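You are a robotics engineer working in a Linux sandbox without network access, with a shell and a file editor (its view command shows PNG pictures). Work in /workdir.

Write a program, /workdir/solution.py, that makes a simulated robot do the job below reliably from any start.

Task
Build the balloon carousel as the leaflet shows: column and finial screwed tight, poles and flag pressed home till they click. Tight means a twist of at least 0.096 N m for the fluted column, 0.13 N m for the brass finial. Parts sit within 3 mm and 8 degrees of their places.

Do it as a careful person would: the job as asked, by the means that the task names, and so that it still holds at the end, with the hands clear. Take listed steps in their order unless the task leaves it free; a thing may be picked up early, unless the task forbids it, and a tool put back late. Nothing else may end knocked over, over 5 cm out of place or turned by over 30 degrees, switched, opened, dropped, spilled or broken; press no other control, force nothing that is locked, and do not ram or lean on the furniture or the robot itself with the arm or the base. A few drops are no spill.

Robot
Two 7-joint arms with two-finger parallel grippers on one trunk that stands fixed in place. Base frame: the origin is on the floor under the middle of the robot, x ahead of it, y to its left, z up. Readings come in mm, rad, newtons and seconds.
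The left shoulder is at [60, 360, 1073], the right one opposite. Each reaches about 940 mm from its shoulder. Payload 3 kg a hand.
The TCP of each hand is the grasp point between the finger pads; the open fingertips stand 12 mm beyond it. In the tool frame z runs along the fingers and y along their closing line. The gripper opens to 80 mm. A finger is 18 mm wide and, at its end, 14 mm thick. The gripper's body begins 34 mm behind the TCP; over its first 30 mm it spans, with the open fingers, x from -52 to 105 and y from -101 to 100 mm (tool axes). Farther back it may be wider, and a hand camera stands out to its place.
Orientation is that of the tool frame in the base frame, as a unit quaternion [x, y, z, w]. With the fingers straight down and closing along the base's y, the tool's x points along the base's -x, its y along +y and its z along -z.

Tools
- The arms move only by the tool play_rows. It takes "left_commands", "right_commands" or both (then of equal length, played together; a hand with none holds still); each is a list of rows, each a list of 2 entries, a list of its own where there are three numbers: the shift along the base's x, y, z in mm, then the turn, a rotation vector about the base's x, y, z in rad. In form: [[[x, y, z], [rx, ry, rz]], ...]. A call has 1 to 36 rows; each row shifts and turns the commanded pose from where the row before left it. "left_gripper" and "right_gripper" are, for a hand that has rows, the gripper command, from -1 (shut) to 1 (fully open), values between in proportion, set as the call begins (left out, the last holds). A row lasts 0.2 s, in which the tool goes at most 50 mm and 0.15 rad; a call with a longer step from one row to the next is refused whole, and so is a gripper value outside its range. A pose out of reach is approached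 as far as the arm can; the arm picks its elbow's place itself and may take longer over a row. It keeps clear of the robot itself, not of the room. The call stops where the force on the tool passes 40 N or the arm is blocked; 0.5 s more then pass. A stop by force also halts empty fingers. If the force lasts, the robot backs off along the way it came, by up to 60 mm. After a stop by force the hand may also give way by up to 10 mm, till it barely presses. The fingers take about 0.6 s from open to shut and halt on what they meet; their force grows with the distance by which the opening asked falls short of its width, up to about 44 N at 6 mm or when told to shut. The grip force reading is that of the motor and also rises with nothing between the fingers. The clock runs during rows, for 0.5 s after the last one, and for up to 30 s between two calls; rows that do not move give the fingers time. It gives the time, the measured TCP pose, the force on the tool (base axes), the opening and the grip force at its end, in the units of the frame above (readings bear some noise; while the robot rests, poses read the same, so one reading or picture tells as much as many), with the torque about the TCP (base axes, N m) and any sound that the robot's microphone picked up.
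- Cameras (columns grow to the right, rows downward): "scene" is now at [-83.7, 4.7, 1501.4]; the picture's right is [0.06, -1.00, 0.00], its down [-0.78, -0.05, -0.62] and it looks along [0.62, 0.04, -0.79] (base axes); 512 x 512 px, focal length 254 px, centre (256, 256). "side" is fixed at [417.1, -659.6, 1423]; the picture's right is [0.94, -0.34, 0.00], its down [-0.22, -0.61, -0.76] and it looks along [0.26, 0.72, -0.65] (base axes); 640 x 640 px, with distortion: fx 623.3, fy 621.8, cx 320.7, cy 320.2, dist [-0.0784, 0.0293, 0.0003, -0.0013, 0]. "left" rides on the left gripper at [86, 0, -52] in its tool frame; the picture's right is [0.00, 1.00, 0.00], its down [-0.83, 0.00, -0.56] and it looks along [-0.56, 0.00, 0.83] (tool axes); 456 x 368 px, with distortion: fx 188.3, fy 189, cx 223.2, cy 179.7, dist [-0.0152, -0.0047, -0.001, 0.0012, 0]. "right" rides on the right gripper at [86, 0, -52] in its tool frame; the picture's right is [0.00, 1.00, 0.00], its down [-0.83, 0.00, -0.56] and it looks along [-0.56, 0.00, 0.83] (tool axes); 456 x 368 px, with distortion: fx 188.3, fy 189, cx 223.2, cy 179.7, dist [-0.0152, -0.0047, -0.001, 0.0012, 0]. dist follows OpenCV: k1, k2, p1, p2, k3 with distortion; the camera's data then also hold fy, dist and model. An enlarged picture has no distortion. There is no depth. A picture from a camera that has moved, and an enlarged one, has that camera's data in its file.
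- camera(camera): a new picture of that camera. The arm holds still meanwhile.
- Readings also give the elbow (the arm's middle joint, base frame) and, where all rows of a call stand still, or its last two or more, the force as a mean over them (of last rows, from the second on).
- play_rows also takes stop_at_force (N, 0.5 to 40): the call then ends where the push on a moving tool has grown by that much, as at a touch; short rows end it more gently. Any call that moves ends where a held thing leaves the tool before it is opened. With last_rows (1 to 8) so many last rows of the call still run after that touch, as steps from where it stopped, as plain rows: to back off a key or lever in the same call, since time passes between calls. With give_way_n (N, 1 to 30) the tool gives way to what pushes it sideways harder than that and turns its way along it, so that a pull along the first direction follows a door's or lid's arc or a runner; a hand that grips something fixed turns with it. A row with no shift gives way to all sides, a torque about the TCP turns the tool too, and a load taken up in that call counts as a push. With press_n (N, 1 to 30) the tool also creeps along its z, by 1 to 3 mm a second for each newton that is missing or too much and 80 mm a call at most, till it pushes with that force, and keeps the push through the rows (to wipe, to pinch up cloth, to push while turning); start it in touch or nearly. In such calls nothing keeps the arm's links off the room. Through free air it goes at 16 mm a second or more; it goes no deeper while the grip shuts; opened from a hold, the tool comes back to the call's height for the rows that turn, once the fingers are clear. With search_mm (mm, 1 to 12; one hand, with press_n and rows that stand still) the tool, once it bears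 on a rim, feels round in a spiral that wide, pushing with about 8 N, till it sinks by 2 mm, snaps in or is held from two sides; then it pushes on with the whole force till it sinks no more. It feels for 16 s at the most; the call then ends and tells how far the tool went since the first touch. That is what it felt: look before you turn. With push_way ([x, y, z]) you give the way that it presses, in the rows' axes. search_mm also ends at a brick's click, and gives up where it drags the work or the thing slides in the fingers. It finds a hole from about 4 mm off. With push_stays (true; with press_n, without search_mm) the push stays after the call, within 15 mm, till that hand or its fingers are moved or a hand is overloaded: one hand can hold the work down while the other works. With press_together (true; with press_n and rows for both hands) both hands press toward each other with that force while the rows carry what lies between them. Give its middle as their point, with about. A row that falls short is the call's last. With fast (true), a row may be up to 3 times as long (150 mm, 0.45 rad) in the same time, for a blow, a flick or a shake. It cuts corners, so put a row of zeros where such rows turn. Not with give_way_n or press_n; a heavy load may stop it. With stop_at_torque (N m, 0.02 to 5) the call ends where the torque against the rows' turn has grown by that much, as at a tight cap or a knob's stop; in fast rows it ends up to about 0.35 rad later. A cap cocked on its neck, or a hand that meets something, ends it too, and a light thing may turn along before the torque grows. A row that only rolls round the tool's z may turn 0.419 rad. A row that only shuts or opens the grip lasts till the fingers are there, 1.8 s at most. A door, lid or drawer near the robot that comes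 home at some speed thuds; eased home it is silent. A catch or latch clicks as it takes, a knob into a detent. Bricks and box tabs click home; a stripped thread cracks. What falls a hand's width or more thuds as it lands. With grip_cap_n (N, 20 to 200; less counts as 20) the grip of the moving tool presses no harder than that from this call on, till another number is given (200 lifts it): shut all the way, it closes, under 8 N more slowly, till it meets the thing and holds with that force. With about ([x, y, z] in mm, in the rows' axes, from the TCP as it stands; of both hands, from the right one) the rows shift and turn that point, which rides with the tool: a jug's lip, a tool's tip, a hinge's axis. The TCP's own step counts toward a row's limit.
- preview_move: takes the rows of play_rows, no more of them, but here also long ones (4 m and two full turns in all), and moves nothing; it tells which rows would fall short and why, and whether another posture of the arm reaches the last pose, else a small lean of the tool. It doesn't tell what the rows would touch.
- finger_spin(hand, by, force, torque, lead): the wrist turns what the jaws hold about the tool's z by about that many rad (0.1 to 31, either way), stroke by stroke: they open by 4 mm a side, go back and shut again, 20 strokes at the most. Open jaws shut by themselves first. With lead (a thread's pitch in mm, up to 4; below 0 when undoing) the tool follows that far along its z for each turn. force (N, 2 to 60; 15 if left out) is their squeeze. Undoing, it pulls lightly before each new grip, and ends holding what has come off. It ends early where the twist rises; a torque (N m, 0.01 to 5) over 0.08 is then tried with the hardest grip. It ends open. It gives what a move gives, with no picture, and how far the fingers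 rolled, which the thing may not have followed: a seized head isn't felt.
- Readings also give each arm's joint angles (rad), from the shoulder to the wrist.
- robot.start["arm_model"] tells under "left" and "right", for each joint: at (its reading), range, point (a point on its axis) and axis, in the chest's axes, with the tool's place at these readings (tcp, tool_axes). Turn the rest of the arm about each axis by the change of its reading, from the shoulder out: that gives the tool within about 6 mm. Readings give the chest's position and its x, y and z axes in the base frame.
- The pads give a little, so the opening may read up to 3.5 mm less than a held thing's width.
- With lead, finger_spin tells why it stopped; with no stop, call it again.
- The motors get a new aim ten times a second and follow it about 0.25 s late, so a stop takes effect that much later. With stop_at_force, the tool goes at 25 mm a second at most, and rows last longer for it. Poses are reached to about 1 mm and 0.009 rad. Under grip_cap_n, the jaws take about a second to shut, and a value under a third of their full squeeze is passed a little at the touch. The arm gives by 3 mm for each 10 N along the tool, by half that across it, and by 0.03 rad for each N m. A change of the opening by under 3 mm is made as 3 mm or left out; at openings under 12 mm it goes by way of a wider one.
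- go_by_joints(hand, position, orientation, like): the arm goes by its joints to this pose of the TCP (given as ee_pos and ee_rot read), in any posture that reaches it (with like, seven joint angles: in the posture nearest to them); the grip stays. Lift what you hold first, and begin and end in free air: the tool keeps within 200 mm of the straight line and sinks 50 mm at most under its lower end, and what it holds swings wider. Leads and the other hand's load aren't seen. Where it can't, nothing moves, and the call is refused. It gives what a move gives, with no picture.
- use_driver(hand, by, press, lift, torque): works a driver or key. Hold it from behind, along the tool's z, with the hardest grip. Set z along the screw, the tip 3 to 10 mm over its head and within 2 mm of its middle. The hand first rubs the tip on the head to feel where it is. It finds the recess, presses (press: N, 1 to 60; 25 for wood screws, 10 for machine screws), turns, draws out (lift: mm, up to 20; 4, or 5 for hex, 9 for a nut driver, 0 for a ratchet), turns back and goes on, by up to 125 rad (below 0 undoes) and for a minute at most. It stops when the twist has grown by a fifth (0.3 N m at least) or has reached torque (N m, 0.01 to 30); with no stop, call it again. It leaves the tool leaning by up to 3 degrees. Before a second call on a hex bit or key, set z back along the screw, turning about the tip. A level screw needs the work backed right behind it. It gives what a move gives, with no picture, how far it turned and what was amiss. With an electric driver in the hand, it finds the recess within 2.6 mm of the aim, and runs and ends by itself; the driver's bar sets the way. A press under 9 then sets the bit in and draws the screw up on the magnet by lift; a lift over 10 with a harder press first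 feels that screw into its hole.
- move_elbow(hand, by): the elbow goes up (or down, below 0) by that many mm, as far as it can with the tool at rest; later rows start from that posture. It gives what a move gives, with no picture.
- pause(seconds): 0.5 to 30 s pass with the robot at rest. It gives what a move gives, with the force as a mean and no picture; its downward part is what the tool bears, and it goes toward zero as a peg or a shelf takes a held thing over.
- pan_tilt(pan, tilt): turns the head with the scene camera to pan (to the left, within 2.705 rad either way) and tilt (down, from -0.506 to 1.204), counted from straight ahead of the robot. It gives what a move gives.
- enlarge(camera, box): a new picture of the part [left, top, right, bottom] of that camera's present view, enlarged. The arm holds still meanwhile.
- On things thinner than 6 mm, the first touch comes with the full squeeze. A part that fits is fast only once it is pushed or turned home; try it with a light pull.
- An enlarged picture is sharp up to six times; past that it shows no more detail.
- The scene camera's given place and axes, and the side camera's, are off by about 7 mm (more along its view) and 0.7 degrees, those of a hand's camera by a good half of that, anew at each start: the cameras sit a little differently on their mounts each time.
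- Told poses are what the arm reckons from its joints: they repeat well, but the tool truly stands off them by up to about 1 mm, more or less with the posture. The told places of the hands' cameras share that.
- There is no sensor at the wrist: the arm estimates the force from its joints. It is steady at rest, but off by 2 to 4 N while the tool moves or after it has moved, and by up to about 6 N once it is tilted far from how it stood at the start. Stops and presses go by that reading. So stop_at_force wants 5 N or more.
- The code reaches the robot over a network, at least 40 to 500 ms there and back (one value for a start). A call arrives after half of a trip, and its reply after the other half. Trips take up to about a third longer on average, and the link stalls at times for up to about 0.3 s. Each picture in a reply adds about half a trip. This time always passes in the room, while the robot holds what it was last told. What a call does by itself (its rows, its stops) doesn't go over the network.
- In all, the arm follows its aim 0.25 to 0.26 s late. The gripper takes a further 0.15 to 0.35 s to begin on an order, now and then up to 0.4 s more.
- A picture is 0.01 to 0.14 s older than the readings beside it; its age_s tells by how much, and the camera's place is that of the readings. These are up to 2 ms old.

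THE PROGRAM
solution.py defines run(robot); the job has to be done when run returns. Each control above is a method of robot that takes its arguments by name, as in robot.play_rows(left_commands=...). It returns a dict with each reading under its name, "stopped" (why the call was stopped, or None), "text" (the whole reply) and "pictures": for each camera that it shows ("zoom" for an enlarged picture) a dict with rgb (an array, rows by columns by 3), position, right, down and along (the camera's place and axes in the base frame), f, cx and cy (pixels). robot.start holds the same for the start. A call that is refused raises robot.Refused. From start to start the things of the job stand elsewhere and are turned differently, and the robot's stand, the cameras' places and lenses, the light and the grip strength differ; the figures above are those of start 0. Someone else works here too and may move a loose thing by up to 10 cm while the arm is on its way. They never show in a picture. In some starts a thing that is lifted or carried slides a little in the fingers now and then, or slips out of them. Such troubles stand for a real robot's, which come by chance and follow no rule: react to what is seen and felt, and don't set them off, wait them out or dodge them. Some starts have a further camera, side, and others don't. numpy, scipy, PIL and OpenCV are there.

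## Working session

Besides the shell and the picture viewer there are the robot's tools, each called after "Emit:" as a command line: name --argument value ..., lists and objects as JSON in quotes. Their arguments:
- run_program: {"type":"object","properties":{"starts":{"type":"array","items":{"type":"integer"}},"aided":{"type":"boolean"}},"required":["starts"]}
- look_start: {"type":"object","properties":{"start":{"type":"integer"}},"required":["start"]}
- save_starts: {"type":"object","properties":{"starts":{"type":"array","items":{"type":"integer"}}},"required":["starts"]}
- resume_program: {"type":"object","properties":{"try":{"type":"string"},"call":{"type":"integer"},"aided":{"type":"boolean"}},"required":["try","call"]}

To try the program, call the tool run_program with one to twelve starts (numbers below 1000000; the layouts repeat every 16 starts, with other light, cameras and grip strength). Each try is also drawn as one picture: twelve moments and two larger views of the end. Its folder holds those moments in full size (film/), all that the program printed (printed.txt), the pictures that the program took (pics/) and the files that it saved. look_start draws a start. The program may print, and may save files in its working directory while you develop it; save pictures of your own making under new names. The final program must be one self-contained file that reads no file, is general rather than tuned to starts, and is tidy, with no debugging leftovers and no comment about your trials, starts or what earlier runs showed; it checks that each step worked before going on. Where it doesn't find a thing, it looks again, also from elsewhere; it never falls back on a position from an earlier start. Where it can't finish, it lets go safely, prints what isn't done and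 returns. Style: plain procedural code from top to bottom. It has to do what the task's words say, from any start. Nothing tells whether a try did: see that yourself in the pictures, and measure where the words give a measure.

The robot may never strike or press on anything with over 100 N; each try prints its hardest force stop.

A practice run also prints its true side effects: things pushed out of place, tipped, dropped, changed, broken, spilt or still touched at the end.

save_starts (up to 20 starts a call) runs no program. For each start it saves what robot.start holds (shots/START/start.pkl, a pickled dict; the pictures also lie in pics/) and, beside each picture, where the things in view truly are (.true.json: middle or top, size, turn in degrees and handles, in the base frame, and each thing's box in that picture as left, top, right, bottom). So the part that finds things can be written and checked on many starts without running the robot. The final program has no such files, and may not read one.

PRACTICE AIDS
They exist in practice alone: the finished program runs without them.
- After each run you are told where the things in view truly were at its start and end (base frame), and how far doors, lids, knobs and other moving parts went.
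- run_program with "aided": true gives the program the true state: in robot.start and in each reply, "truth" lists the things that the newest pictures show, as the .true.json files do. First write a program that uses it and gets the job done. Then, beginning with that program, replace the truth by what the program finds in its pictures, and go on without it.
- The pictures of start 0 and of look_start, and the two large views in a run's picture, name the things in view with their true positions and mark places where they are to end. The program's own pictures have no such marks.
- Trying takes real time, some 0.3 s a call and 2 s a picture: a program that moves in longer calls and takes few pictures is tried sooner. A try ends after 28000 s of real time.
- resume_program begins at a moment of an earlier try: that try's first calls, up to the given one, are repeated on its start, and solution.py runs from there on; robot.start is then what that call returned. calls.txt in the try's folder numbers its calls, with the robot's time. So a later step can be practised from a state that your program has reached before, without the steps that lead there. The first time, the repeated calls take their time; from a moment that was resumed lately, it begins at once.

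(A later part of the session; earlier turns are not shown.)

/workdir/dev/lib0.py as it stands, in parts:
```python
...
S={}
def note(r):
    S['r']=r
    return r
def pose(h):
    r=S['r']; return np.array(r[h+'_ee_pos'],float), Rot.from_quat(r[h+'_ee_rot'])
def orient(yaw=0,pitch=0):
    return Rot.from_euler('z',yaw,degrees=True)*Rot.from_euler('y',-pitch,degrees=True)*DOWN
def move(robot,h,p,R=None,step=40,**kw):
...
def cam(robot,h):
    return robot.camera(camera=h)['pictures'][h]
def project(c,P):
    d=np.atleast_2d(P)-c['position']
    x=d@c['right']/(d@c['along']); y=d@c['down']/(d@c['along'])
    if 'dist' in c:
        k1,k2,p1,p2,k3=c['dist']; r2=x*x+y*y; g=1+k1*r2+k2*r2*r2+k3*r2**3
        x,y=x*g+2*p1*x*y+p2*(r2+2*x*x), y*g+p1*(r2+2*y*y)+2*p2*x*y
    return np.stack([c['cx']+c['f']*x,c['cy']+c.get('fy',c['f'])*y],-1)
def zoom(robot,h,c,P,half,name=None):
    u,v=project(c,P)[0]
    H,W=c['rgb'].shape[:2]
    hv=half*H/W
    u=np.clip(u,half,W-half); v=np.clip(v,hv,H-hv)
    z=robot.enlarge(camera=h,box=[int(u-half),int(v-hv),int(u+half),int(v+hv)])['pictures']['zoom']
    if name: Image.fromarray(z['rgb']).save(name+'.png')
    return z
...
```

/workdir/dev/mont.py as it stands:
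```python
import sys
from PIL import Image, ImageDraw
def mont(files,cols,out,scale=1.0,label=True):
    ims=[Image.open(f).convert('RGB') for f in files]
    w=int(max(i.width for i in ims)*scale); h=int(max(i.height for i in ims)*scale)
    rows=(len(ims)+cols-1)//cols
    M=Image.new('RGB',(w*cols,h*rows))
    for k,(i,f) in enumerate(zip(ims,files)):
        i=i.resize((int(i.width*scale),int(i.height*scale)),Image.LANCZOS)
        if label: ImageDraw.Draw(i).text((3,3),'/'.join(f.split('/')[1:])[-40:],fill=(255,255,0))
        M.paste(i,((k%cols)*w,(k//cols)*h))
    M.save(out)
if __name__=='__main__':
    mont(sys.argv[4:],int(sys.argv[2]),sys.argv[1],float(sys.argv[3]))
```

View /tmp/m.png

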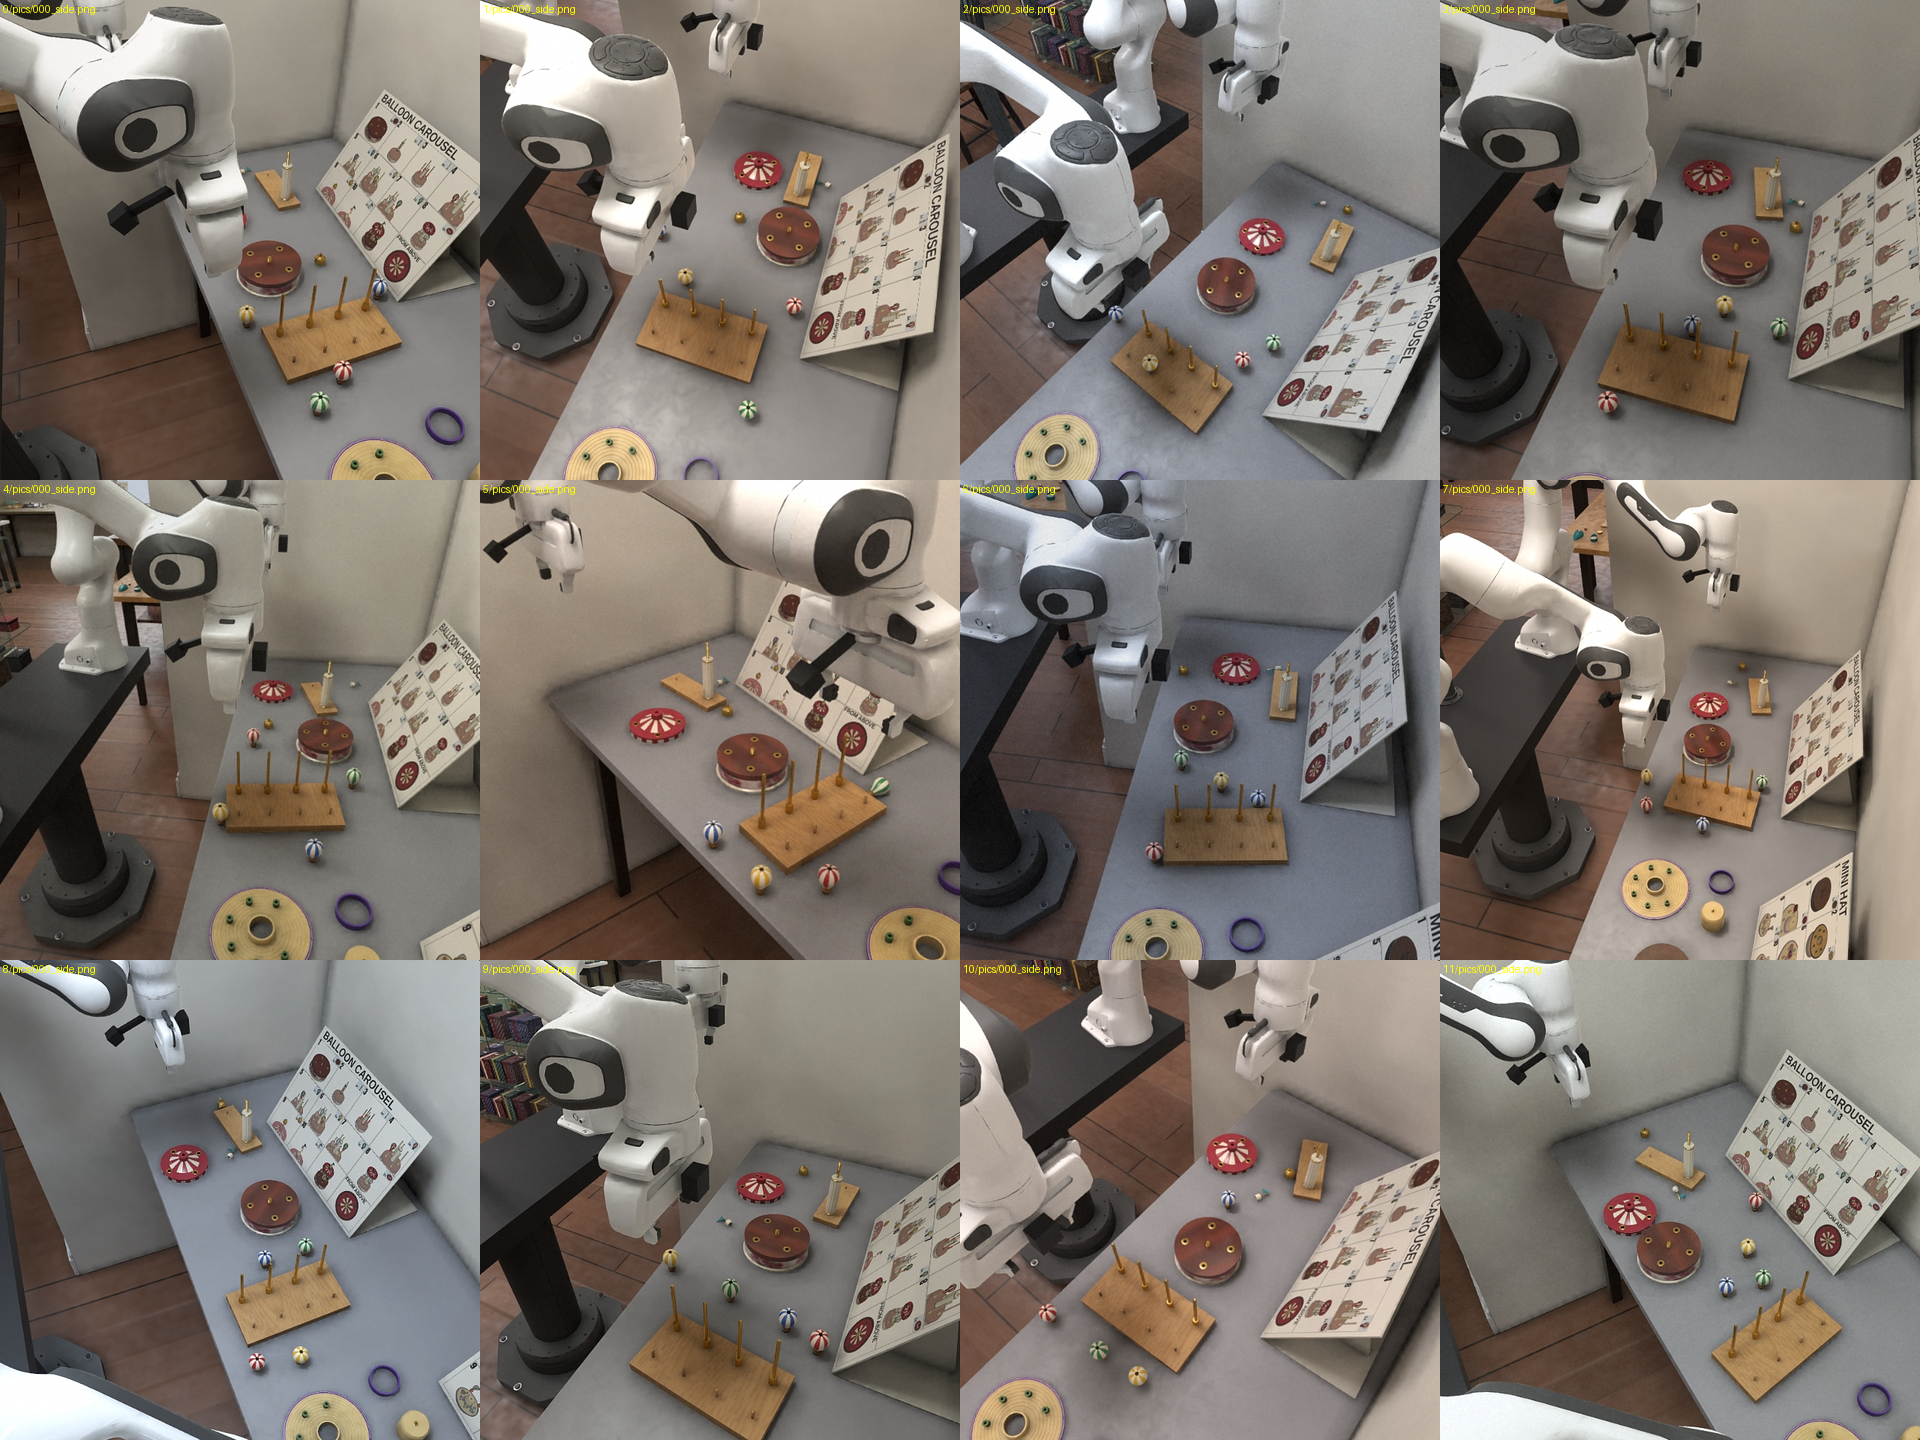

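View /tmp/m2.png

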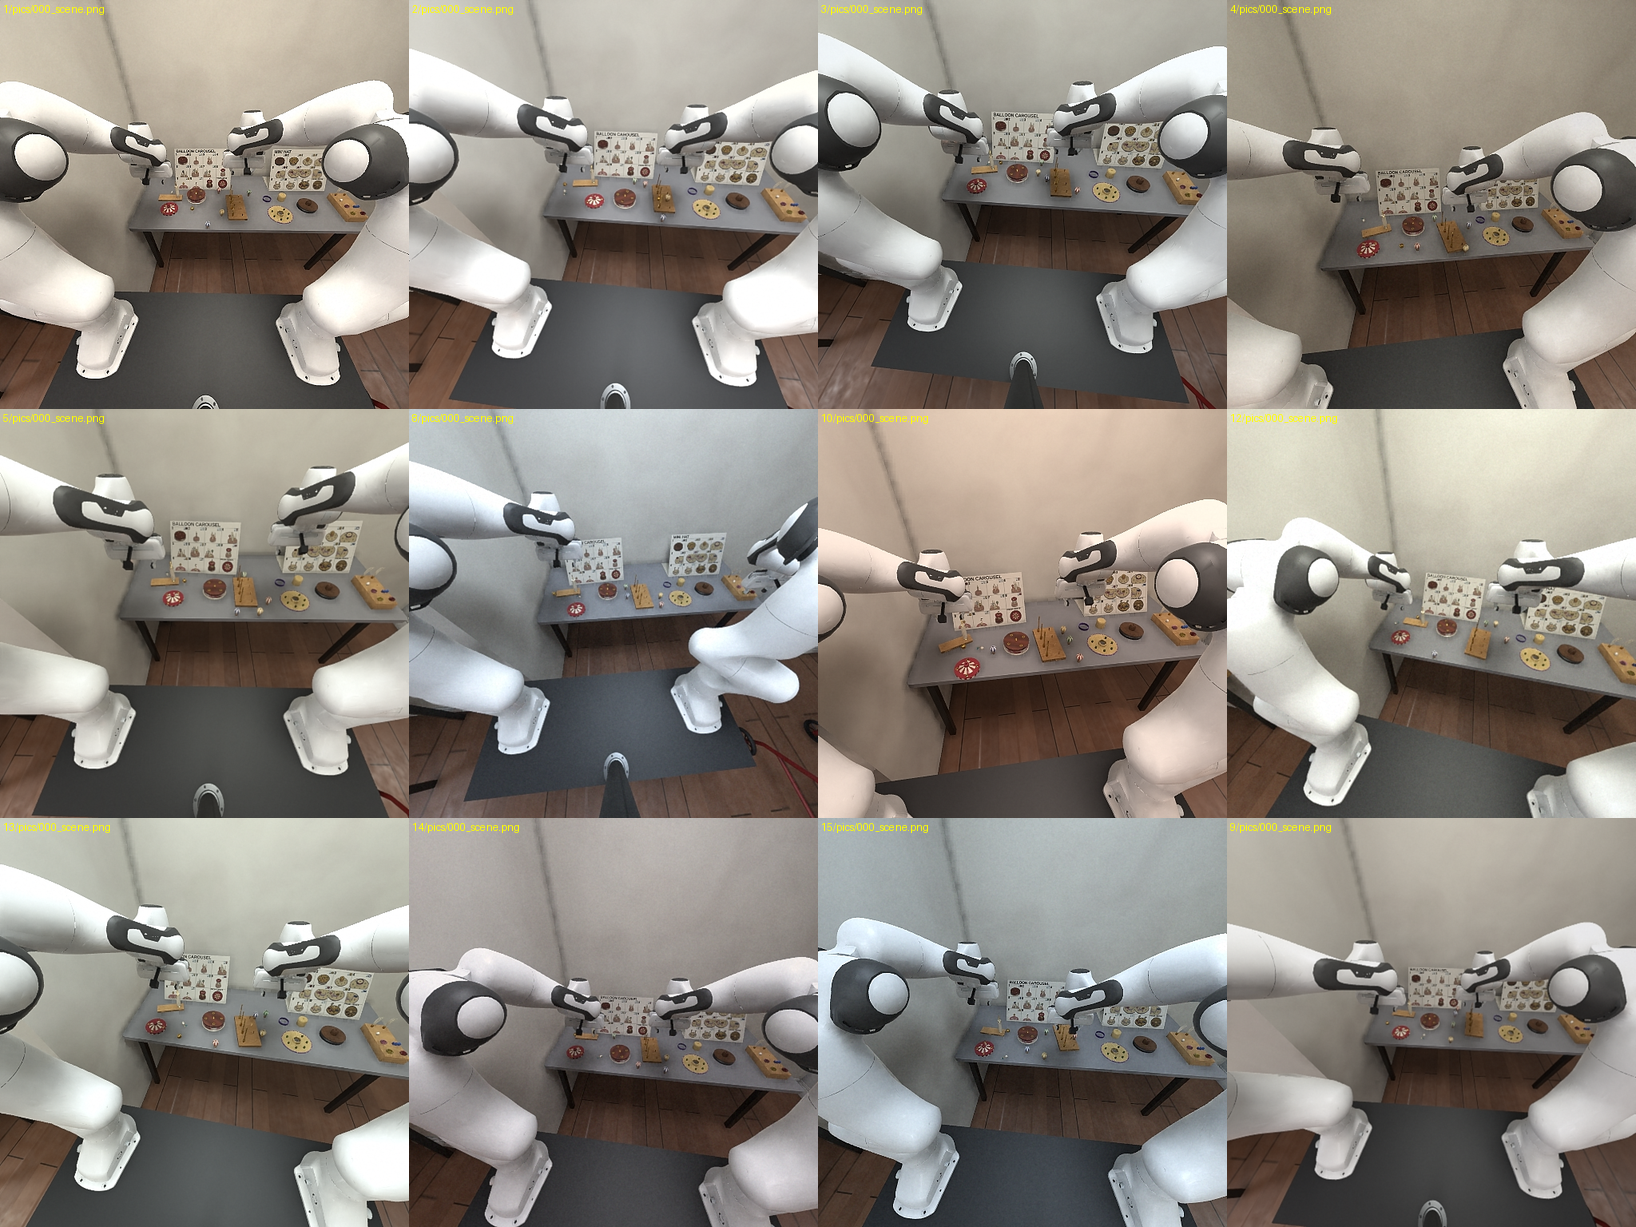

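```bash
cd /workdir && ls runs/003_start0/pics runs/003_start0/film | tr '\n' ' '; cat runs/003_start0/pics/025_left.json; python3 - <<'E'
import pickle,numpy as np,cv2,json,sys
from PIL import Image
exec(open('dev/lib0.py').read())
ims=[]
for s in [0,2,12,14]:
    d=pickle.load(open(f'shots/{s}/start.pkl','rb'))
    c=d['pictures']['left']
    xs=np.arange(1200,400,-2.); ys=np.arange(700,-300,-2.)
    X,Y=np.meshgrid(xs,ys,indexing='ij')
    P=np.stack([X,Y,np.full_like(X,720)],-1).reshape(-1,3)
    uv=project(c,P).reshape(*X.shape,2).astype(np.float32)
    im=cv2.remap(c['rgb'],uv[...,0],uv[...,1],cv2.INTER_LINEAR)
    for y in range(-200,700,100):
        cv2.line(im,((700-y)//2,0),((700-y)//2,400),(0,255,0),1); cv2.putText(im,str(y),((700-y)//2,10),0,0.35,(255,255,0))
    for x in range(500,1200,100):
        cv2.line(im,(0,(1200-x)//2),(500,(1200-x)//2),(0,255,0),1); cv2.putText(im,str(x),(0,(1200-x)//2),0,0.35,(255,255,0))
    ims.append(im)
Image.fromarray(np.vstack([np.hstack(ims[:2]),np.hstack(ims[2:])])).resize((1500,1200)).save('/tmp/m.png')
E
```

```text
runs/003_start0/film: 00_0s.png 01_5s.png 02_11s.png 03_16s.png 04_22s.png 05_27s.png 06_27s.png 07_34s.png 08_39s.png 09_46s.png 10_52s.png 11_54s.png  runs/003_start0/pics: 000_left.json 000_left.png 000_right.json 000_right.png 000_scene.json 000_scene.png 000_side.json 000_side.png 003_left.json 003_left.png 005_zoom.json 005_zoom.png 006_zoom.json 006_zoom.png 007_zoom.json 007_zoom.png 008_zoom.json 008_zoom.png 009_zoom.json 009_zoom.png 010_zoom.json 010_zoom.png 011_zoom.json 011_zoom.png 012_zoom.json 012_zoom.png 014_zoom.json 014_zoom.png 017_left.json 017_left.png 018_zoom.json 018_zoom.png 020_zoom.json 020_zoom.png 023_left.json 023_left.png 024_zoom.json 024_zoom.png 026_zoom.json 026_zoom.png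 030_left.json 030_left.png 031_zoom.json 031_zoom.png 032_zoom.json 032_zoom.png 036_left.json 036_left.png 037_zoom.json 037_zoom.png 038_zoom.json 038_zoom.png 042_left.json 042_left.png 043_zoom.json 043_zoom.png 044_zoom.json 044_zoom.png 048_right.json 048_right.png 049_zoom.json 049_zoom.png 050_zoom.json 050_zoom.png 053_right.json 053_right.png 054_zoom.json 054_zoom.png 055_zoom.json 055_zoom.png cat: runs/003_start0/pics/025_left.json: No such file or directory
```

View /tmp/m.png

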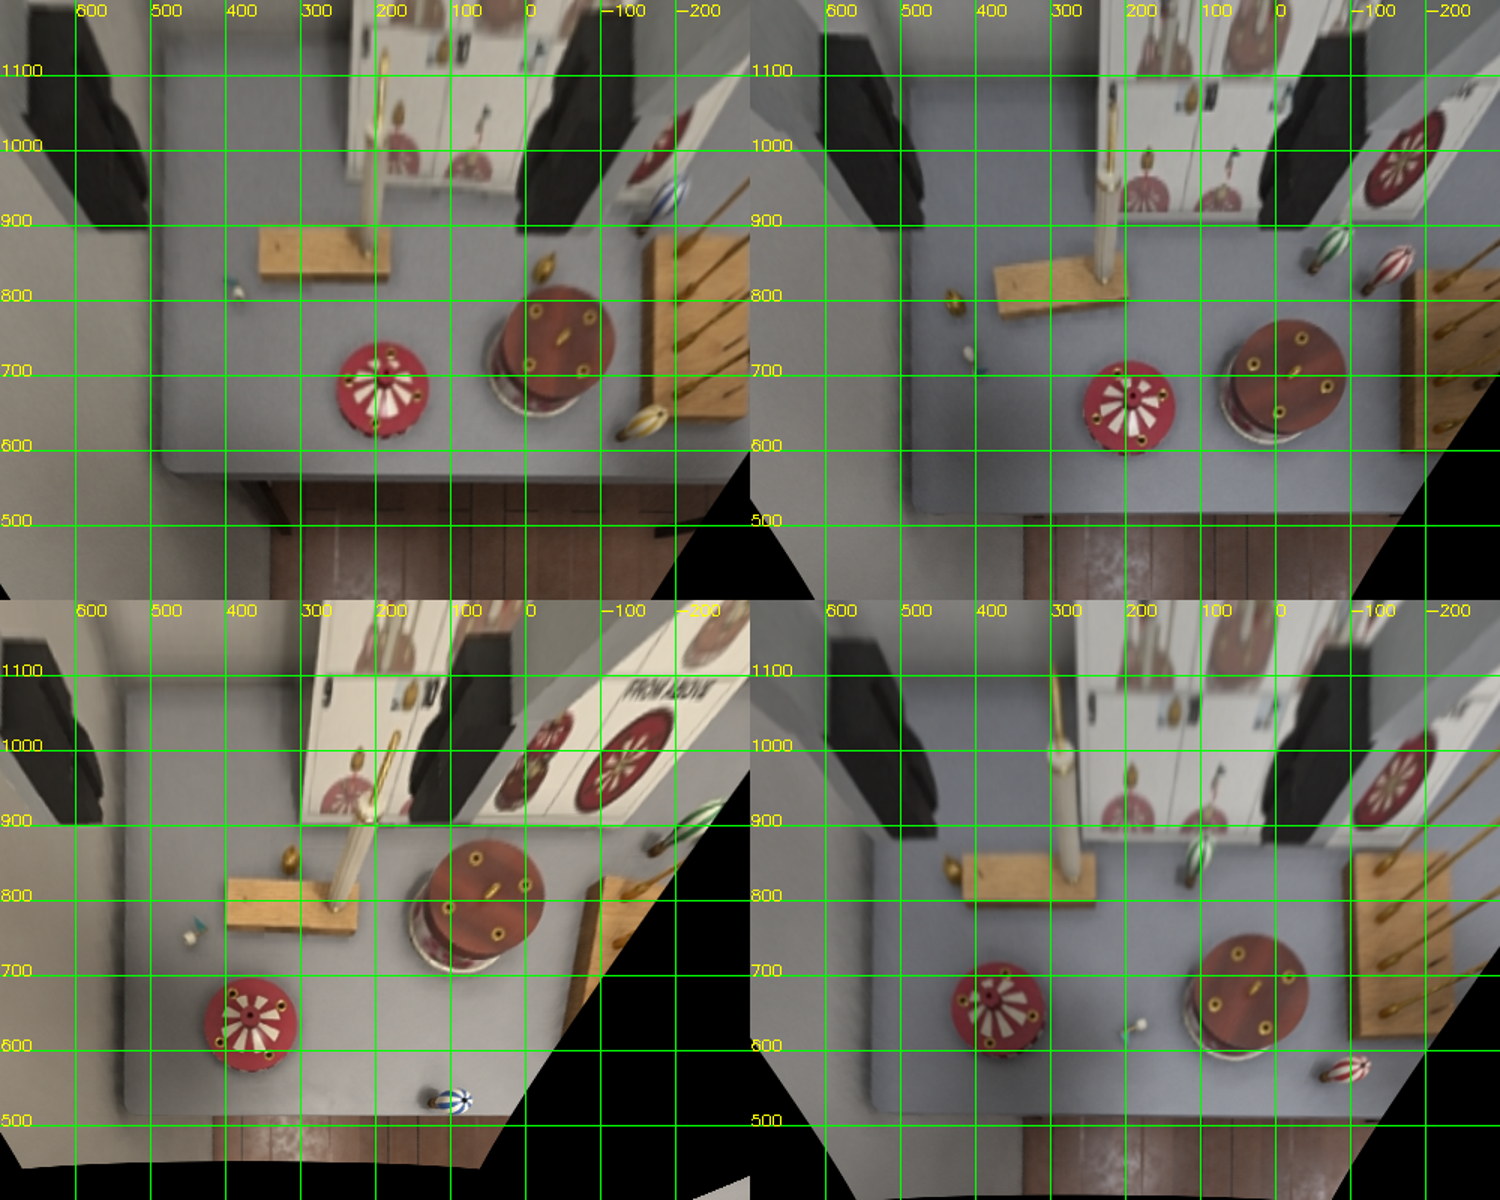

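```bash
cd /workdir && cat >> dev/lib0.py <<'E'
import pickle
LOG=[]
def keep(name,z,h=None):
    r=S['r']
    LOG.append(dict(name=name,pic=z,hand=h,read={k:v for k,v in r.items() if k not in('pictures','text')}))
def dump():
    pickle.dump(LOG,open('log.pkl','wb'))
def nominal(h):
    p,R=pose(h)
    return dict(position=p+R.apply([86,0,-52]),right=R.apply([0,1,0]),down=R.apply([-0.8276,0,-0.5613]),along=R.apply([-0.5613,0,0.8276]),f=188.3,fy=189,cx=223.2,cy=179.7,dist=[-0.0152,-0.0047,-0.001,0.0012,0],rgb=np.zeros((368,456,3)))
def aim(robot,h,P,dist,yaw,pitch,roll=0):
    R=orient(yaw,pitch)*Rot.from_euler('x',roll,degrees=True)
    al=R.apply([-0.5613,0,0.8276]); c=np.array(P)-al*dist
    p=c-R.apply([86,0,-52])
    r=move(robot,h,p,R)
    q,Q=pose(h)
    print('aim',p.round(1),(q-p).round(1),(Q*R.inv()).as_rotvec().round(4),r[h+'_joint angles'],r[h+'_force'],r[h+'_ft_torque'])
def snap(robot,h,P,size,name):
    c=nominal(h)
    half=max(38,size/2*188/np.linalg.norm(np.array(P)-c['position']))
    z=zoom(robot,h,c,P,half,name); keep(name,z,h); return z
E
cat dev/lib0.py > solution.py; cat >> solution.py <<'E'
def run(robot):
    note(robot.start)
    move(robot,'right',[480,-400,1030])
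    B=[713,-12,762]
    for h in ('left','right'):
        s=-1 if h=='left' else 1
        for i,(d,yaw,pitch) in enumerate([(240,0,0),(240,60,0),(240,120,0),(240,180,0),(240,180,25),(240,90,-20),(240,0,-25),(300,-40,0),(200,20,20)]):
            if h=='right' and i==0: move(robot,'left',[480,300,1030],orient())
            aim(robot,h,B,d,s*yaw,pitch)
            snap(robot,h,B,160,f'cal_{h}{i}')
    dump()
E
```

```text
(no output)
```

Emit:
run_program --starts '[0]'

```text
start 0: the program ran to its end; ended at 64 s after 38 calls; force stops 0; side effects: none; picture: runs/004_start0/film.png
truly, at the start (base frame, mm): carousel base middle [713.0, -12.0, 747.0], turned -6.0 degrees; little balloon middle [729.0, -295.0, 745.0], turned -24.0 degrees; little balloon middle [895.0, -148.0, 745.0], turned 0.0 degrees; little balloon middle [621.0, -124.0, 745.0], turned 26.0 degrees; little balloon middle [665.0, -334.0, 745.0], turned 12.0 degrees; striped canopy middle [676.0, 195.0, 739.0], turned 123.0 degrees; fluted column middle [853.0, 217.0, 803.0], turned -90.0 degrees; brass pole middle [665.0, -178.0, 788.0], turned -90.0 degrees; brass pole middle [725.0, -178.0, 788.0], turned -90.0 degrees; brass pole middle [785.0, -178.0, 788.0], turned -90.0 degrees; brass pole middle [845.0, -178.0, 788.0], turned -90.0 degrees; brass finial middle [834.0, -14.0, 734.0], turned 165.0 degrees; little flag middle [810.0, 392.0, 726.0], turned 93.0 degrees; carousel parts board middle [755.0, -210.0, 738.0], turned -90.0 degrees; straw hat brim middle [700.0, -480.0, 729.0], turned -78.0 degrees
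truly, at the end (base frame, mm): carousel base middle [713.0, -12.0, 747.0], turned -6.0 degrees; little balloon middle [729.0, -295.0, 745.0], turned -24.0 degrees; little balloon middle [895.0, -148.0, 745.0], turned 0.0 degrees; little balloon middle [621.0, -124.0, 745.0], turned 26.0 degrees; little balloon middle [665.0, -334.0, 745.0], turned 12.0 degrees; striped canopy middle [676.0, 195.0, 739.0], turned 123.0 degrees; fluted column middle [853.0, 217.0, 803.0], turned -90.0 degrees; brass pole middle [665.0, -178.0, 788.0], turned -90.0 degrees; brass pole middle [725.0, -178.0, 788.0], turned -90.0 degrees; brass pole middle [785.0, -178.0, 788.0], turned -90.0 degrees; brass pole middle [845.0, -178.0, 788.0], turned -90.0 degrees; brass finial middle [834.0, -14.0, 734.0], turned 165.0 degrees; little flag middle [810.0, 392.0, 726.0], turned 93.0 degrees; carousel parts board middle [755.0, -210.0, 738.0], turned -90.0 degrees; carousel leaflet middle [1038.0, 28.0, 853.0], turned -94.0 degrees; peg board middle [853.0, 272.0, 732.0], turned -90.0 degrees
, -1.6] [0.04, 0.07, 0.3]
aim [737.4  30.2 908.6] [0.6 0.4 0.5] [-0.003   0.0052  0.0045] [0.101, 0.909, 0.538, 1.215, -0.457, 1.14, -1.433] [-0.4, -0.5, 0.3] [0.01, 0.03, 0.18]
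aim [761.7 -12.  908.6] [ 0.4  0.5 -0.4] [-0.002 -0.    -0.   ] [0.206, 1.143, 0.632, 0.813, -0.588, 1.319, -2.475] [-1.9, 1.0, -0.1] [-0.21, -0.11, 0.26]
aim [819.1 -12.  874.3] [-52.9   0.3  31.7] [ 0.0009 -0.4063  0.0039] [0.272, 1.234, 0.618, 0.614, -0.572, 1.421, -2.522] [-0.3, 0.9, 0.4] [-0.07, 0.17, 0.01]
aim [713.  -16.4 916.4] [ 0.4 -0.5  0.3] [ 0.0022 -0.0009 -0.003 ] [0.438, 1.072, 0.36, 0.805, -0.593, 1.538, -0.831] [-0.3, -0.6, -1.4] [0.13, 0.27, 0.04]
aim [730.8 -12.  915.5] [-15.6  -4.    0.7] [-0.0613 -0.0659 -1.4254] [0.518, 1.265, 0.307, 0.428, -0.541, 1.721, -0.789] [0.7, -0.7, 1.0] [0.06, 0.16, 0.24]
aim [649.9 -65.  958.3] [-0.7  0.5 -0.9] [-0.0075 -0.0027  0.0023] [0.651, 0.663, -0.035, 1.398, 0.028, 1.077, 1.309] [0.9, -0.3, -0.3] [0.04, 0.21, 0.21]
aim [653.3   9.7 859.7] [-0.8 -0.4  0.7] [ 0.0045 -0.0051 -0.0052] [0.478, 0.593, 0.045, 1.918, -0.298, 0.295, 0.429] [0.4, -1.3, 1.4] [0.14, 0.0, 0.34]
aim [664.3 -12.  908.6] [0.4 0.  0.5] [-0.002  0.    -0.002] [0.419, 0.635, 0.126, 1.578, -0.094, 0.935, 0.578] [-2.0, -0.6, 0.4] [0.18, -0.16, 0.22]
aim [688.6 -54.2 908.6] [-0.1 -1.  -0.6] [-0.003   0.0052  0.    ] [0.209, 0.66, 0.297, 1.567, -0.222, 0.953, -0.471] [-0.8, 0.9, 1.7] [-0.11, 0.01, 0.22]
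aim [737.4 -54.2 908.6] [-0.5  0.1 -0. ] [0.0047 0.0042 0.0017] [0.108, 0.841, 0.452, 1.3, -0.37, 1.084, -1.494] [-1.4, 0.0, 0.8] [0.02, 0.02, 0.17]
aim [761.7 -12.  908.6] [0.9 0.5 1.1] [ 0.006 -0.006  0.002] [0.161, 1.054, 0.574, 0.96, -0.52, 1.243, -2.496] [-1.5, -1.3, 0.6] [0.21, -0.16, 0.14]
aim [819.1 -12.  874.3] [-47.1   0.7  29.3] [ 0.005  -0.3663 -0.0052] [0.298, 1.279, 0.538, 0.492, -0.476, 1.492, -2.599] [-1.9, 0.3, -1.7] [0.0, -0.25, 0.12]
aim [713.   -7.6 916.4] [ 0.  -1.6 -0.7] [ 0.0053  0.0051 -0.0038] [0.487, 0.948, 0.143, 0.998, -0.403, 1.417, -0.88] [-0.4, -0.5, -0.1] [0.14, -0.1, -0.07]
aim [730.8 -12.  915.5] [-16.3   1.   -0.2] [ 0.0584 -0.0547  1.2068] [0.585, 1.187, -0.105, 0.548, -0.115, 1.702, -0.679] [-0.5, -0.8, -0.7] [0.09, -0.09, -0.07]
aim [649.9  41.  958.3] [0.6 0.2 1.3] [-0.0005  0.0044  0.0002] [0.901, 0.661, -0.398, 1.45, 0.274, 1.089, 1.147] [-1.3, -0.7, 0.5] [0.11, 0.0, 0.14]
aim [653.3 -33.7 859.7] [-0.2 -0.7 -0.4] [-0.0012 -0.0065 -0.0003] [0.691, 0.576, -0.182, 1.977, 0.099, 0.248, 0.115] [-0.3, 1.7, 0.3] [-0.03, 0.1, 0.09]
```

```bash
cd /workdir && python3 dev/mont.py /tmp/m.png 6 0.66 runs/004_start0/cal_*.png; python3 - <<'E'
import pickle,numpy as np
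from scipy.spatial.transform import Rotation as Rot
L=pickle.load(open('runs/004_start0/log.pkl','rb'))
for e in L:
    h=e['hand'];c=e['pic'];r=e['read']
    R=Rot.from_quat(r[h+'_ee_rot']); p=np.array(r[h+'_ee_pos'])
    C=np.stack([c['right'],c['down'],c['along']],1)
    M=R.inv().as_matrix()@C
    print(e['name'],R.inv().apply(c['position']-p).round(2),M[:,2].round(4),M[:,0].round(4),c['f'],c['cx'],c['cy'],c.get('fy'),c['rgb'].shape,c['age_s'])
E
```

```text
cal_left0 [ 86.2   -0.49 -52.23] [-0.5634 -0.0038  0.8263] [-3.0e-04  1.0e+00  4.5e-03] 690.1 232.7 184.8 None (373, 456, 3) 0.118
cal_left1 [ 86.33  -0.31 -53.  ] [-0.5629  0.0013  0.8265] [3.3e-03 1.0e+00 7.0e-04] 679.2 229.0 188.5 None (373, 456, 3) 0.111
cal_left2 [ 86.03  -0.29 -52.75] [-0.5628  0.0015  0.8265] [2.8e-03 1.0e+00 1.0e-04] 684.6 230.9 190.2 None (373, 456, 3) 0.137
cal_left3 [ 86.1   0.5 -52.2] [-0.5625  0.0023  0.8268] [ 2.8e-03  1.0e+00 -8.0e-04] 679.2 229.0 186.6 None (373, 456, 3) 0.14
cal_left4 [ 86.37   0.35 -52.31] [-5.621e-01 -6.000e-04  8.271e-01] [-4.e-04  1.e+00  6.e-04] 679.2 229.0 184.9 None (373, 456, 3) 0.125
cal_left5 [ 8.632e+01 -2.000e-02 -5.219e+01] [-0.5628 -0.0018  0.8265] [-2.8e-03  1.0e+00  2.0e-04] 684.6 230.9 188.5 None (373, 456, 3) 0.139
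cal_left6 [ 86.16  -0.66 -53.14] [-0.561  -0.0018  0.8278] [-0.0018  1.      0.001 ] 684.6 234.5 186.6 None (373, 456, 3) 0.114
cal_left7 [ 87.56  -0.6  -52.46] [-0.5633 -0.0021  0.8263] [-5.1e-03  1.0e+00 -9.0e-04] 856.2 229.1 184.5 None (373, 456, 3) 0.118
cal_left8 [ 85.85  -1.2  -52.45] [-0.5615  0.      0.8275] [0.002  0.9999 0.0014] 569.8 228.9 189.6 None (373, 456, 3) 0.138
cal_right0 [ 86.9    0.12 -51.2 ] [-0.5614  0.0009  0.8276] [ 7.e-04  1.e+00 -7.e-04] 679.2 229.0 190.2 None (373, 456, 3) 0.141
cal_right1 [ 85.78   0.67 -51.35] [-0.5618 -0.0014  0.8274] [-3.0e-04  1.0e+00  1.5e-03] 684.6 230.9 183.0 None (373, 456, 3) 0.134
cal_right2 [ 85.39   0.16 -51.83] [-0.562  -0.0023  0.8272] [-0.0041  1.     -0.    ] 679.2 232.6 190.2 None (373, 456, 3) 0.117
cal_right3 [ 85.91  -0.13 -50.59] [-0.5643 -0.0009  0.8256] [-0.0056  1.     -0.0028] 684.6 227.3 184.9 None (373, 456, 3) 0.133
cal_right4 [ 8.614e+01 -4.000e-02 -5.106e+01] [-0.5643  0.0036  0.8255] [-0.0011  1.     -0.0051] 678.7 225.3 184.9 None (373, 456, 3) 0.138
cal_right5 [ 85.45   0.16 -52.36] [-0.5625  0.0019  0.8267] [ 3.2e-03  1.0e+00 -1.0e-04] 679.2 232.6 184.9 None (373, 456, 3) 0.142
cal_right6 [ 85.94   0.34 -51.99] [-5.628e-01  3.000e-04  8.266e-01] [-1.e-04  1.e+00 -3.e-04] 684.6 234.5 172.2 None (373, 456, 3) 0.124
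cal_right7 [ 86.87   0.2  -51.63] [-0.5622 -0.0012  0.8271] [0.0014 1.     0.0025] 856.7 229.1 189.0 None (373, 456, 3) 0.135
cal_right8 [ 86.54   1.19 -51.79] [-0.5602 -0.0026  0.8284] [-3.6e-03  1.0e+00  7.0e-04] 565.7 227.5 187.9 None (373, 456, 3) 0.111
```

View /tmp/m.png

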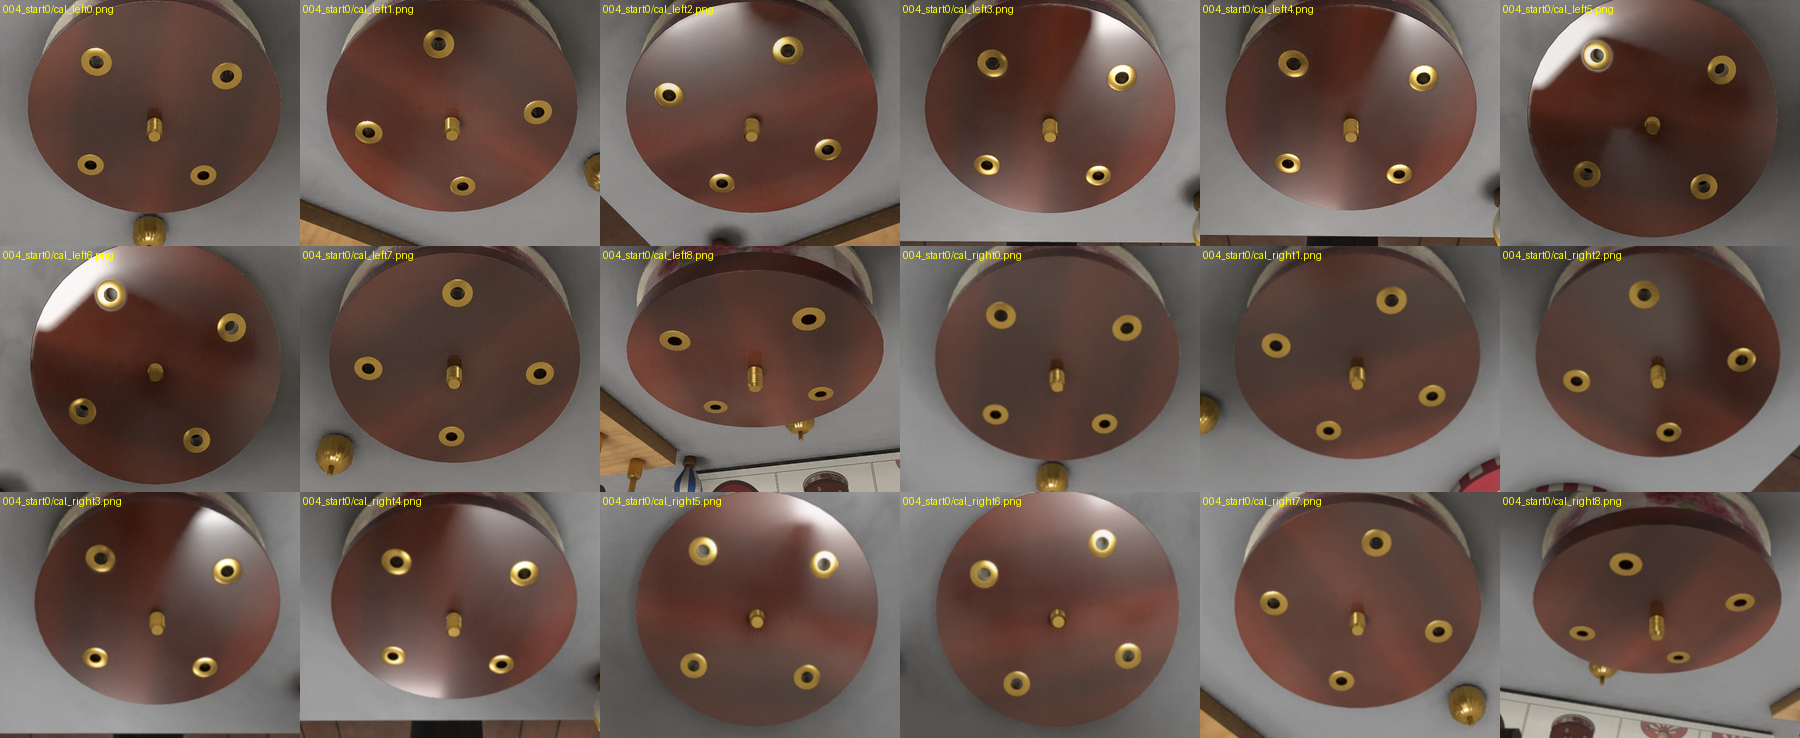

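```bash
cd /workdir && cat > dev/cal1.py <<'E'
import pickle,numpy as np,cv2,sys
from scipy.spatial.transform import Rotation as Rot
from scipy.optimize import least_squares
from scipy import ndimage as ni
L=pickle.load(open(sys.argv[1]+'/log.pkl','rb'))
def camR(c):
    U,_,V=np.linalg.svd(np.stack([c['right'],c['down'],c['along']],1)); return U@V
def proj(c,P,dx):
    R=camR(c); t=c['position']+R@dx[:3]; R=R@Rot.from_rotvec(dx[3:6]).as_matrix()
    q=(P-t)@R
    return q[...,:2]/q[...,2:]*c['f']+[c['cx']-.5,c['cy']-.5]
def rings(b,Rr=45):
    a=b[3]+np.arange(4)*np.pi/2+np.pi/4
    return np.stack([b[0]+Rr*np.cos(a),b[1]+Rr*np.sin(a),np.full(4,b[2])],1)
th=np.linspace(0,2*np.pi,48,endpoint=False)
U=np.stack([np.cos(th),np.sin(th),0*th],1)
b0=np.array([713,-12,762,np.radians(-6)])
obs=[]
for e in L:
    if not e['name'].startswith('cal'): continue
    c=e['pic']; im=cv2.GaussianBlur(c['rgb'].astype(np.float32),(0,0),0.8)
    Y=im[...,1]-im[...,2]
    m=ni.binary_fill_holes(ni.binary_closing(Y>30,iterations=2)); lab,n=ni.label(m)
    cs=np.array(ni.center_of_mass(m,lab,range(1,n+1)))[:,::-1]; ar=ni.sum(m,lab,range(1,n+1))
    cs=cs[ar>150]
    for k,P in enumerate(rings(b0)):
        u=proj(c,P,np.zeros(6)); j=np.argmin(np.linalg.norm(cs-u,axis=1))
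        off=cs[j]-u
        pts=[]
        rr=np.linspace(5.5,9.5,81)
        g=proj(c,P+U[:,None]*rr[None,:,None],np.zeros(6))+off
        v=ni.map_coordinates(Y,[g[...,1],g[...,0]],order=1)
        dv=-np.gradient(ni.gaussian_filter1d(v,3,axis=1),axis=1)
        i=dv.argmax(1); p=g[np.arange(48),i]
        for it in range(3):
            el=cv2.fitEllipse(p.astype(np.float32))
            q=(p-el[0])@np.array([[np.cos(np.radians(el[2])),-np.sin(np.radians(el[2]))],[np.sin(np.radians(el[2])),np.cos(np.radians(el[2]))]])/(np.array(el[1])/2)
            res=(np.linalg.norm(q,axis=1)-1)*np.mean(el[1])/2
            p=p[np.abs(res)<max(0.4,2*res.std())]
        obs.append((e,k,np.array(el[0]),np.median(rr[i])))
print('ring r',np.median([o[3] for o in obs]))
def ctr(c,P,dx):
    return np.array(cv2.fitEllipse(proj(c,P+7.5*U,dx).astype(np.float32))[0])-proj(c,P,dx)
for h in ('left','right'):
    O=[o for o in obs if o[0]['hand']==h]
    cor=[ctr(o[0]['pic'],rings(b0)[o[1]],np.zeros(6)) for o in O]
    def f(x):
        return np.concatenate([(proj(o[0]['pic'],rings(x[6:10],x[10])[o[1]],x[:6])+cc-o[2])*240/o[0]['pic']['f'] for o,cc in zip(O,cor)])
    s=least_squares(f,np.r_[np.zeros(6),b0,45],x_scale=[1,1,1,.005,.005,.005,1,1,1,.01,1],loss='soft_l1',f_scale=.3)
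    print(h,s.x[:3].round(2),np.degrees(s.x[3:6]).round(2),s.x[6:9].round(2),np.degrees(s.x[9]).round(2),s.x[10].round(2),'rms mm',s.fun.std().round(3))
    print(s.fun.reshape(-1,8).round(2))
E
python3 dev/cal1.py runs/004_start0
```

```text
ring r 7.35
left [-1.61  0.23 -1.72] [ 0.07  0.29 -0.4 ] [712.96 -11.97 762.61] -6.43 46.11 rms mm 0.163
[[ 0.27 -0.16  0.38 -0.09  0.24 -0.17  0.17 -0.14]
 [ 0.11  0.17  0.04  0.16  0.01  0.06  0.09  0.07]
 [ 0.34  0.1   0.3   0.21  0.07 -0.48  0.22 -0.07]
 [-0.16 -0.06 -0.24 -0.04 -0.11 -0.17  0.04 -0.07]
 [ 0.03  0.04 -0.04  0.03  0.08 -0.08  0.2   0.04]
 [-0.01  0.01 -0.14  0.16 -0.08  0.04  0.02  0.  ]
 [-0.39 -0.03 -0.21  0.15 -0.23 -0.23 -0.31 -0.26]
 [-0.03  0.15  0.03  0.11 -0.09  0.16 -0.14  0.17]
 [-0.03  0.   -0.04  0.02 -0.19  0.   -0.11 -0.04]]
right [ -2.55  -0.87 -10.61] [-0.02 -0.11  0.3 ] [712.68 -11.39 762.32] -6.65 46.61 rms mm 0.216
[[ 0.15 -0.33  0.12 -0.34  0.06 -0.3   0.12 -0.26]
 [ 0.36  0.35  0.37  0.3   0.31  0.25  0.3   0.38]
 [ 0.    0.21  0.11  0.11  0.13  0.04  0.05  0.07]
 [-0.12  0.25 -0.14  0.16 -0.06 -0.01 -0.06  0.08]
 [ 0.28 -0.29  0.12 -0.28  0.24 -0.36  0.42 -0.17]
 [-0.31 -0.07 -0.19 -0.12 -0.31  0.07  0.41 -0.45]
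 [-0.29  0.06 -0.21  0.01 -0.33  0.22 -0.29 -0.04]
 [-0.02  0.01 -0.12  0.   -0.21  0.02 -0.09  0.07]
 [-0.05 -0.07 -0.19 -0.04 -0.17  0.09 -0.05  0.05]]
```

```bash
cd /workdir && python3 - <<'E'
import sys
sys.argv=['','runs/004_start0']
src=open('dev/cal1.py').read().split("for h in ('left','right'):")[0]
exec(src)
def proj2(c,P,dx,fs):
    R=camR(c); t=c['position']+R@dx[:3]; R=R@Rot.from_rotvec(dx[3:6]).as_matrix()
    q=(P-t)@R
    return q[...,:2]/q[...,2:]*c['f']*fs+[c['cx']-.5,c['cy']-.5]
for h in ('left','right'):
  for mode in (0,1,2):
    O=[o for o in obs if o[0]['hand']==h]
    cor=[ctr(o[0]['pic'],rings(b0)[o[1]],np.zeros(6)) for o in O]
    def f(x):
        R=46 if mode!=1 else x[10]; fs=1 if mode==0 else x[11]
        return np.concatenate([(proj2(o[0]['pic'],rings(x[6:10],R)[o[1]],x[:6],fs)+cc-o[2])*240/o[0]['pic']['f'] for o,cc in zip(O,cor)])
    s=least_squares(f,np.r_[np.zeros(6),b0,46,1],x_scale=[1,1,1,.005,.005,.005,1,1,1,.01,1,.01],loss='soft_l1',f_scale=.3)
    print(h,mode,s.x[:3].round(2),np.degrees(s.x[3:6]).round(2),s.x[6:9].round(2),np.degrees(s.x[9]).round(2),s.x[10:].round(4),'rms mm',s.fun.std().round(3))
E
```

```text
ring r 7.35
left 0 [-1.59  0.23 -1.15] [ 0.06  0.28 -0.39] [712.96 -11.97 762.62] -6.43 [46.  1.] rms mm 0.163
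left 1 [-1.59  0.2  -1.5 ] [ 0.06  0.28 -0.38] [712.96 -11.98 762.59] -6.45 [45.7093  1.0082] rms mm 0.162
left 2 [-1.62  0.22 -2.01] [ 0.06  0.29 -0.39] [712.96 -11.97 762.59] -6.44 [45.9964  1.0039] rms mm 0.162
right 0 [-2.41 -0.74 -7.5 ] [-0.01 -0.13  0.33] [712.67 -11.38 762.43] -6.69 [46.  1.] rms mm 0.219
right 1 [ -2.65  -1.03 -10.19] [-0.04 -0.1   0.32] [712.69 -11.38 762.28] -6.66 [47.4835  0.98  ] rms mm 0.213
right 2 [-2.42 -0.74 -8.09] [-0.01 -0.13  0.32] [712.67 -11.38 762.42] -6.68 [45.5427  1.0025] rms mm 0.219
```

```bash
cd /workdir && cat >> dev/lib0.py <<'E'
def truth(robot,name):
    out=[]
    for t in S.get('truth',[]):
        if t['name']==name: out.append(t)
    return out
def show(r,h,tag=''):
    extra=[l for l in r['text'].split('\n') if not l.startswith(('left_','right_','chest','head','time','left joints','right joints'))]
    print(tag,'t',r['time'],r[h+'_ee_pos'],r[h+'_ee_rot'],'F',r[h+'_force'],'T',r[h+'_ft_torque'],'op',r[h+'_opening'],r[h+'_grip_force'],extra)
ZERO=[[0,0,0],[0,0,0]]
def grip(robot,h,mm,**kw):
    r=note(robot.play_rows(**{h+'_commands':[ZERO],h+'_gripper':float(np.clip(mm/40-1,-1,1))},**kw)); return r
def settle(robot,h,p,R,n=3):
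    for i in range(n):
        move(robot,h,p,R)
        q,Q=pose(h)
        e=q-p; w=(Q*R.inv()).as_rotvec()
        print('  settle',e.round(1),w.round(4))
        if np.linalg.norm(e)<0.3 and np.linalg.norm(w)<0.003: break
E
cat dev/lib0.py > solution.py; cat >> solution.py <<'E'
def run(robot):
    note(robot.start)
    print(robot.start['truth'])
    h='left'
    move(robot,'right',[520,-300,1030])
    R=orient(0,0)
    for p in ([700,150,950],[771,199,930]):
        r=move(robot,h,p,R); show(r,h,'moved')
        for i in range(2):
            r=note(robot.pause(seconds=0.5)); show(r,h,'pause')
            c=cam(robot,h); q,Q=pose(h); print(Q.inv().apply(c['position']-q).round(2),Q.inv().apply(c['along']).round(4),Q.inv().apply(c['right']).round(4))
        settle(robot,h,np.array(p),R,5)
    r=robot.preview_move(left_commands=[[[100,0,0],[0,0,0]]]); print(r['text'],r.keys())
    grip(robot,h,45)
    settle(robot,h,np.array([771,199,848]),R)
    r=grip(robot,h,0); show(r,h,'grip')
    r=move(robot,h,[771,199,900]); show(r,h,'lift')
    r=move(robot,h,[690,60,990]); show(r,h,'lift')
    snap(robot,h,[690,60,940],140,'col_own')
    P=np.array([690,60,990-114])
    aim(robot,'right',P,230,60,60)
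    snap(robot,'right',P+[0,0,60],190,'col_side')
    snap(robot,'right',P,60,'col_side2')
    r=move(robot,h,[690,60,1000],orient(-120,50)); show(r,h,'tilt')
    q,Q=pose(h); P=q+Q.apply([0,0,114])
    snap(robot,'right',P,60,'col_under')
    dump()
E
```

```text
(no output)
```

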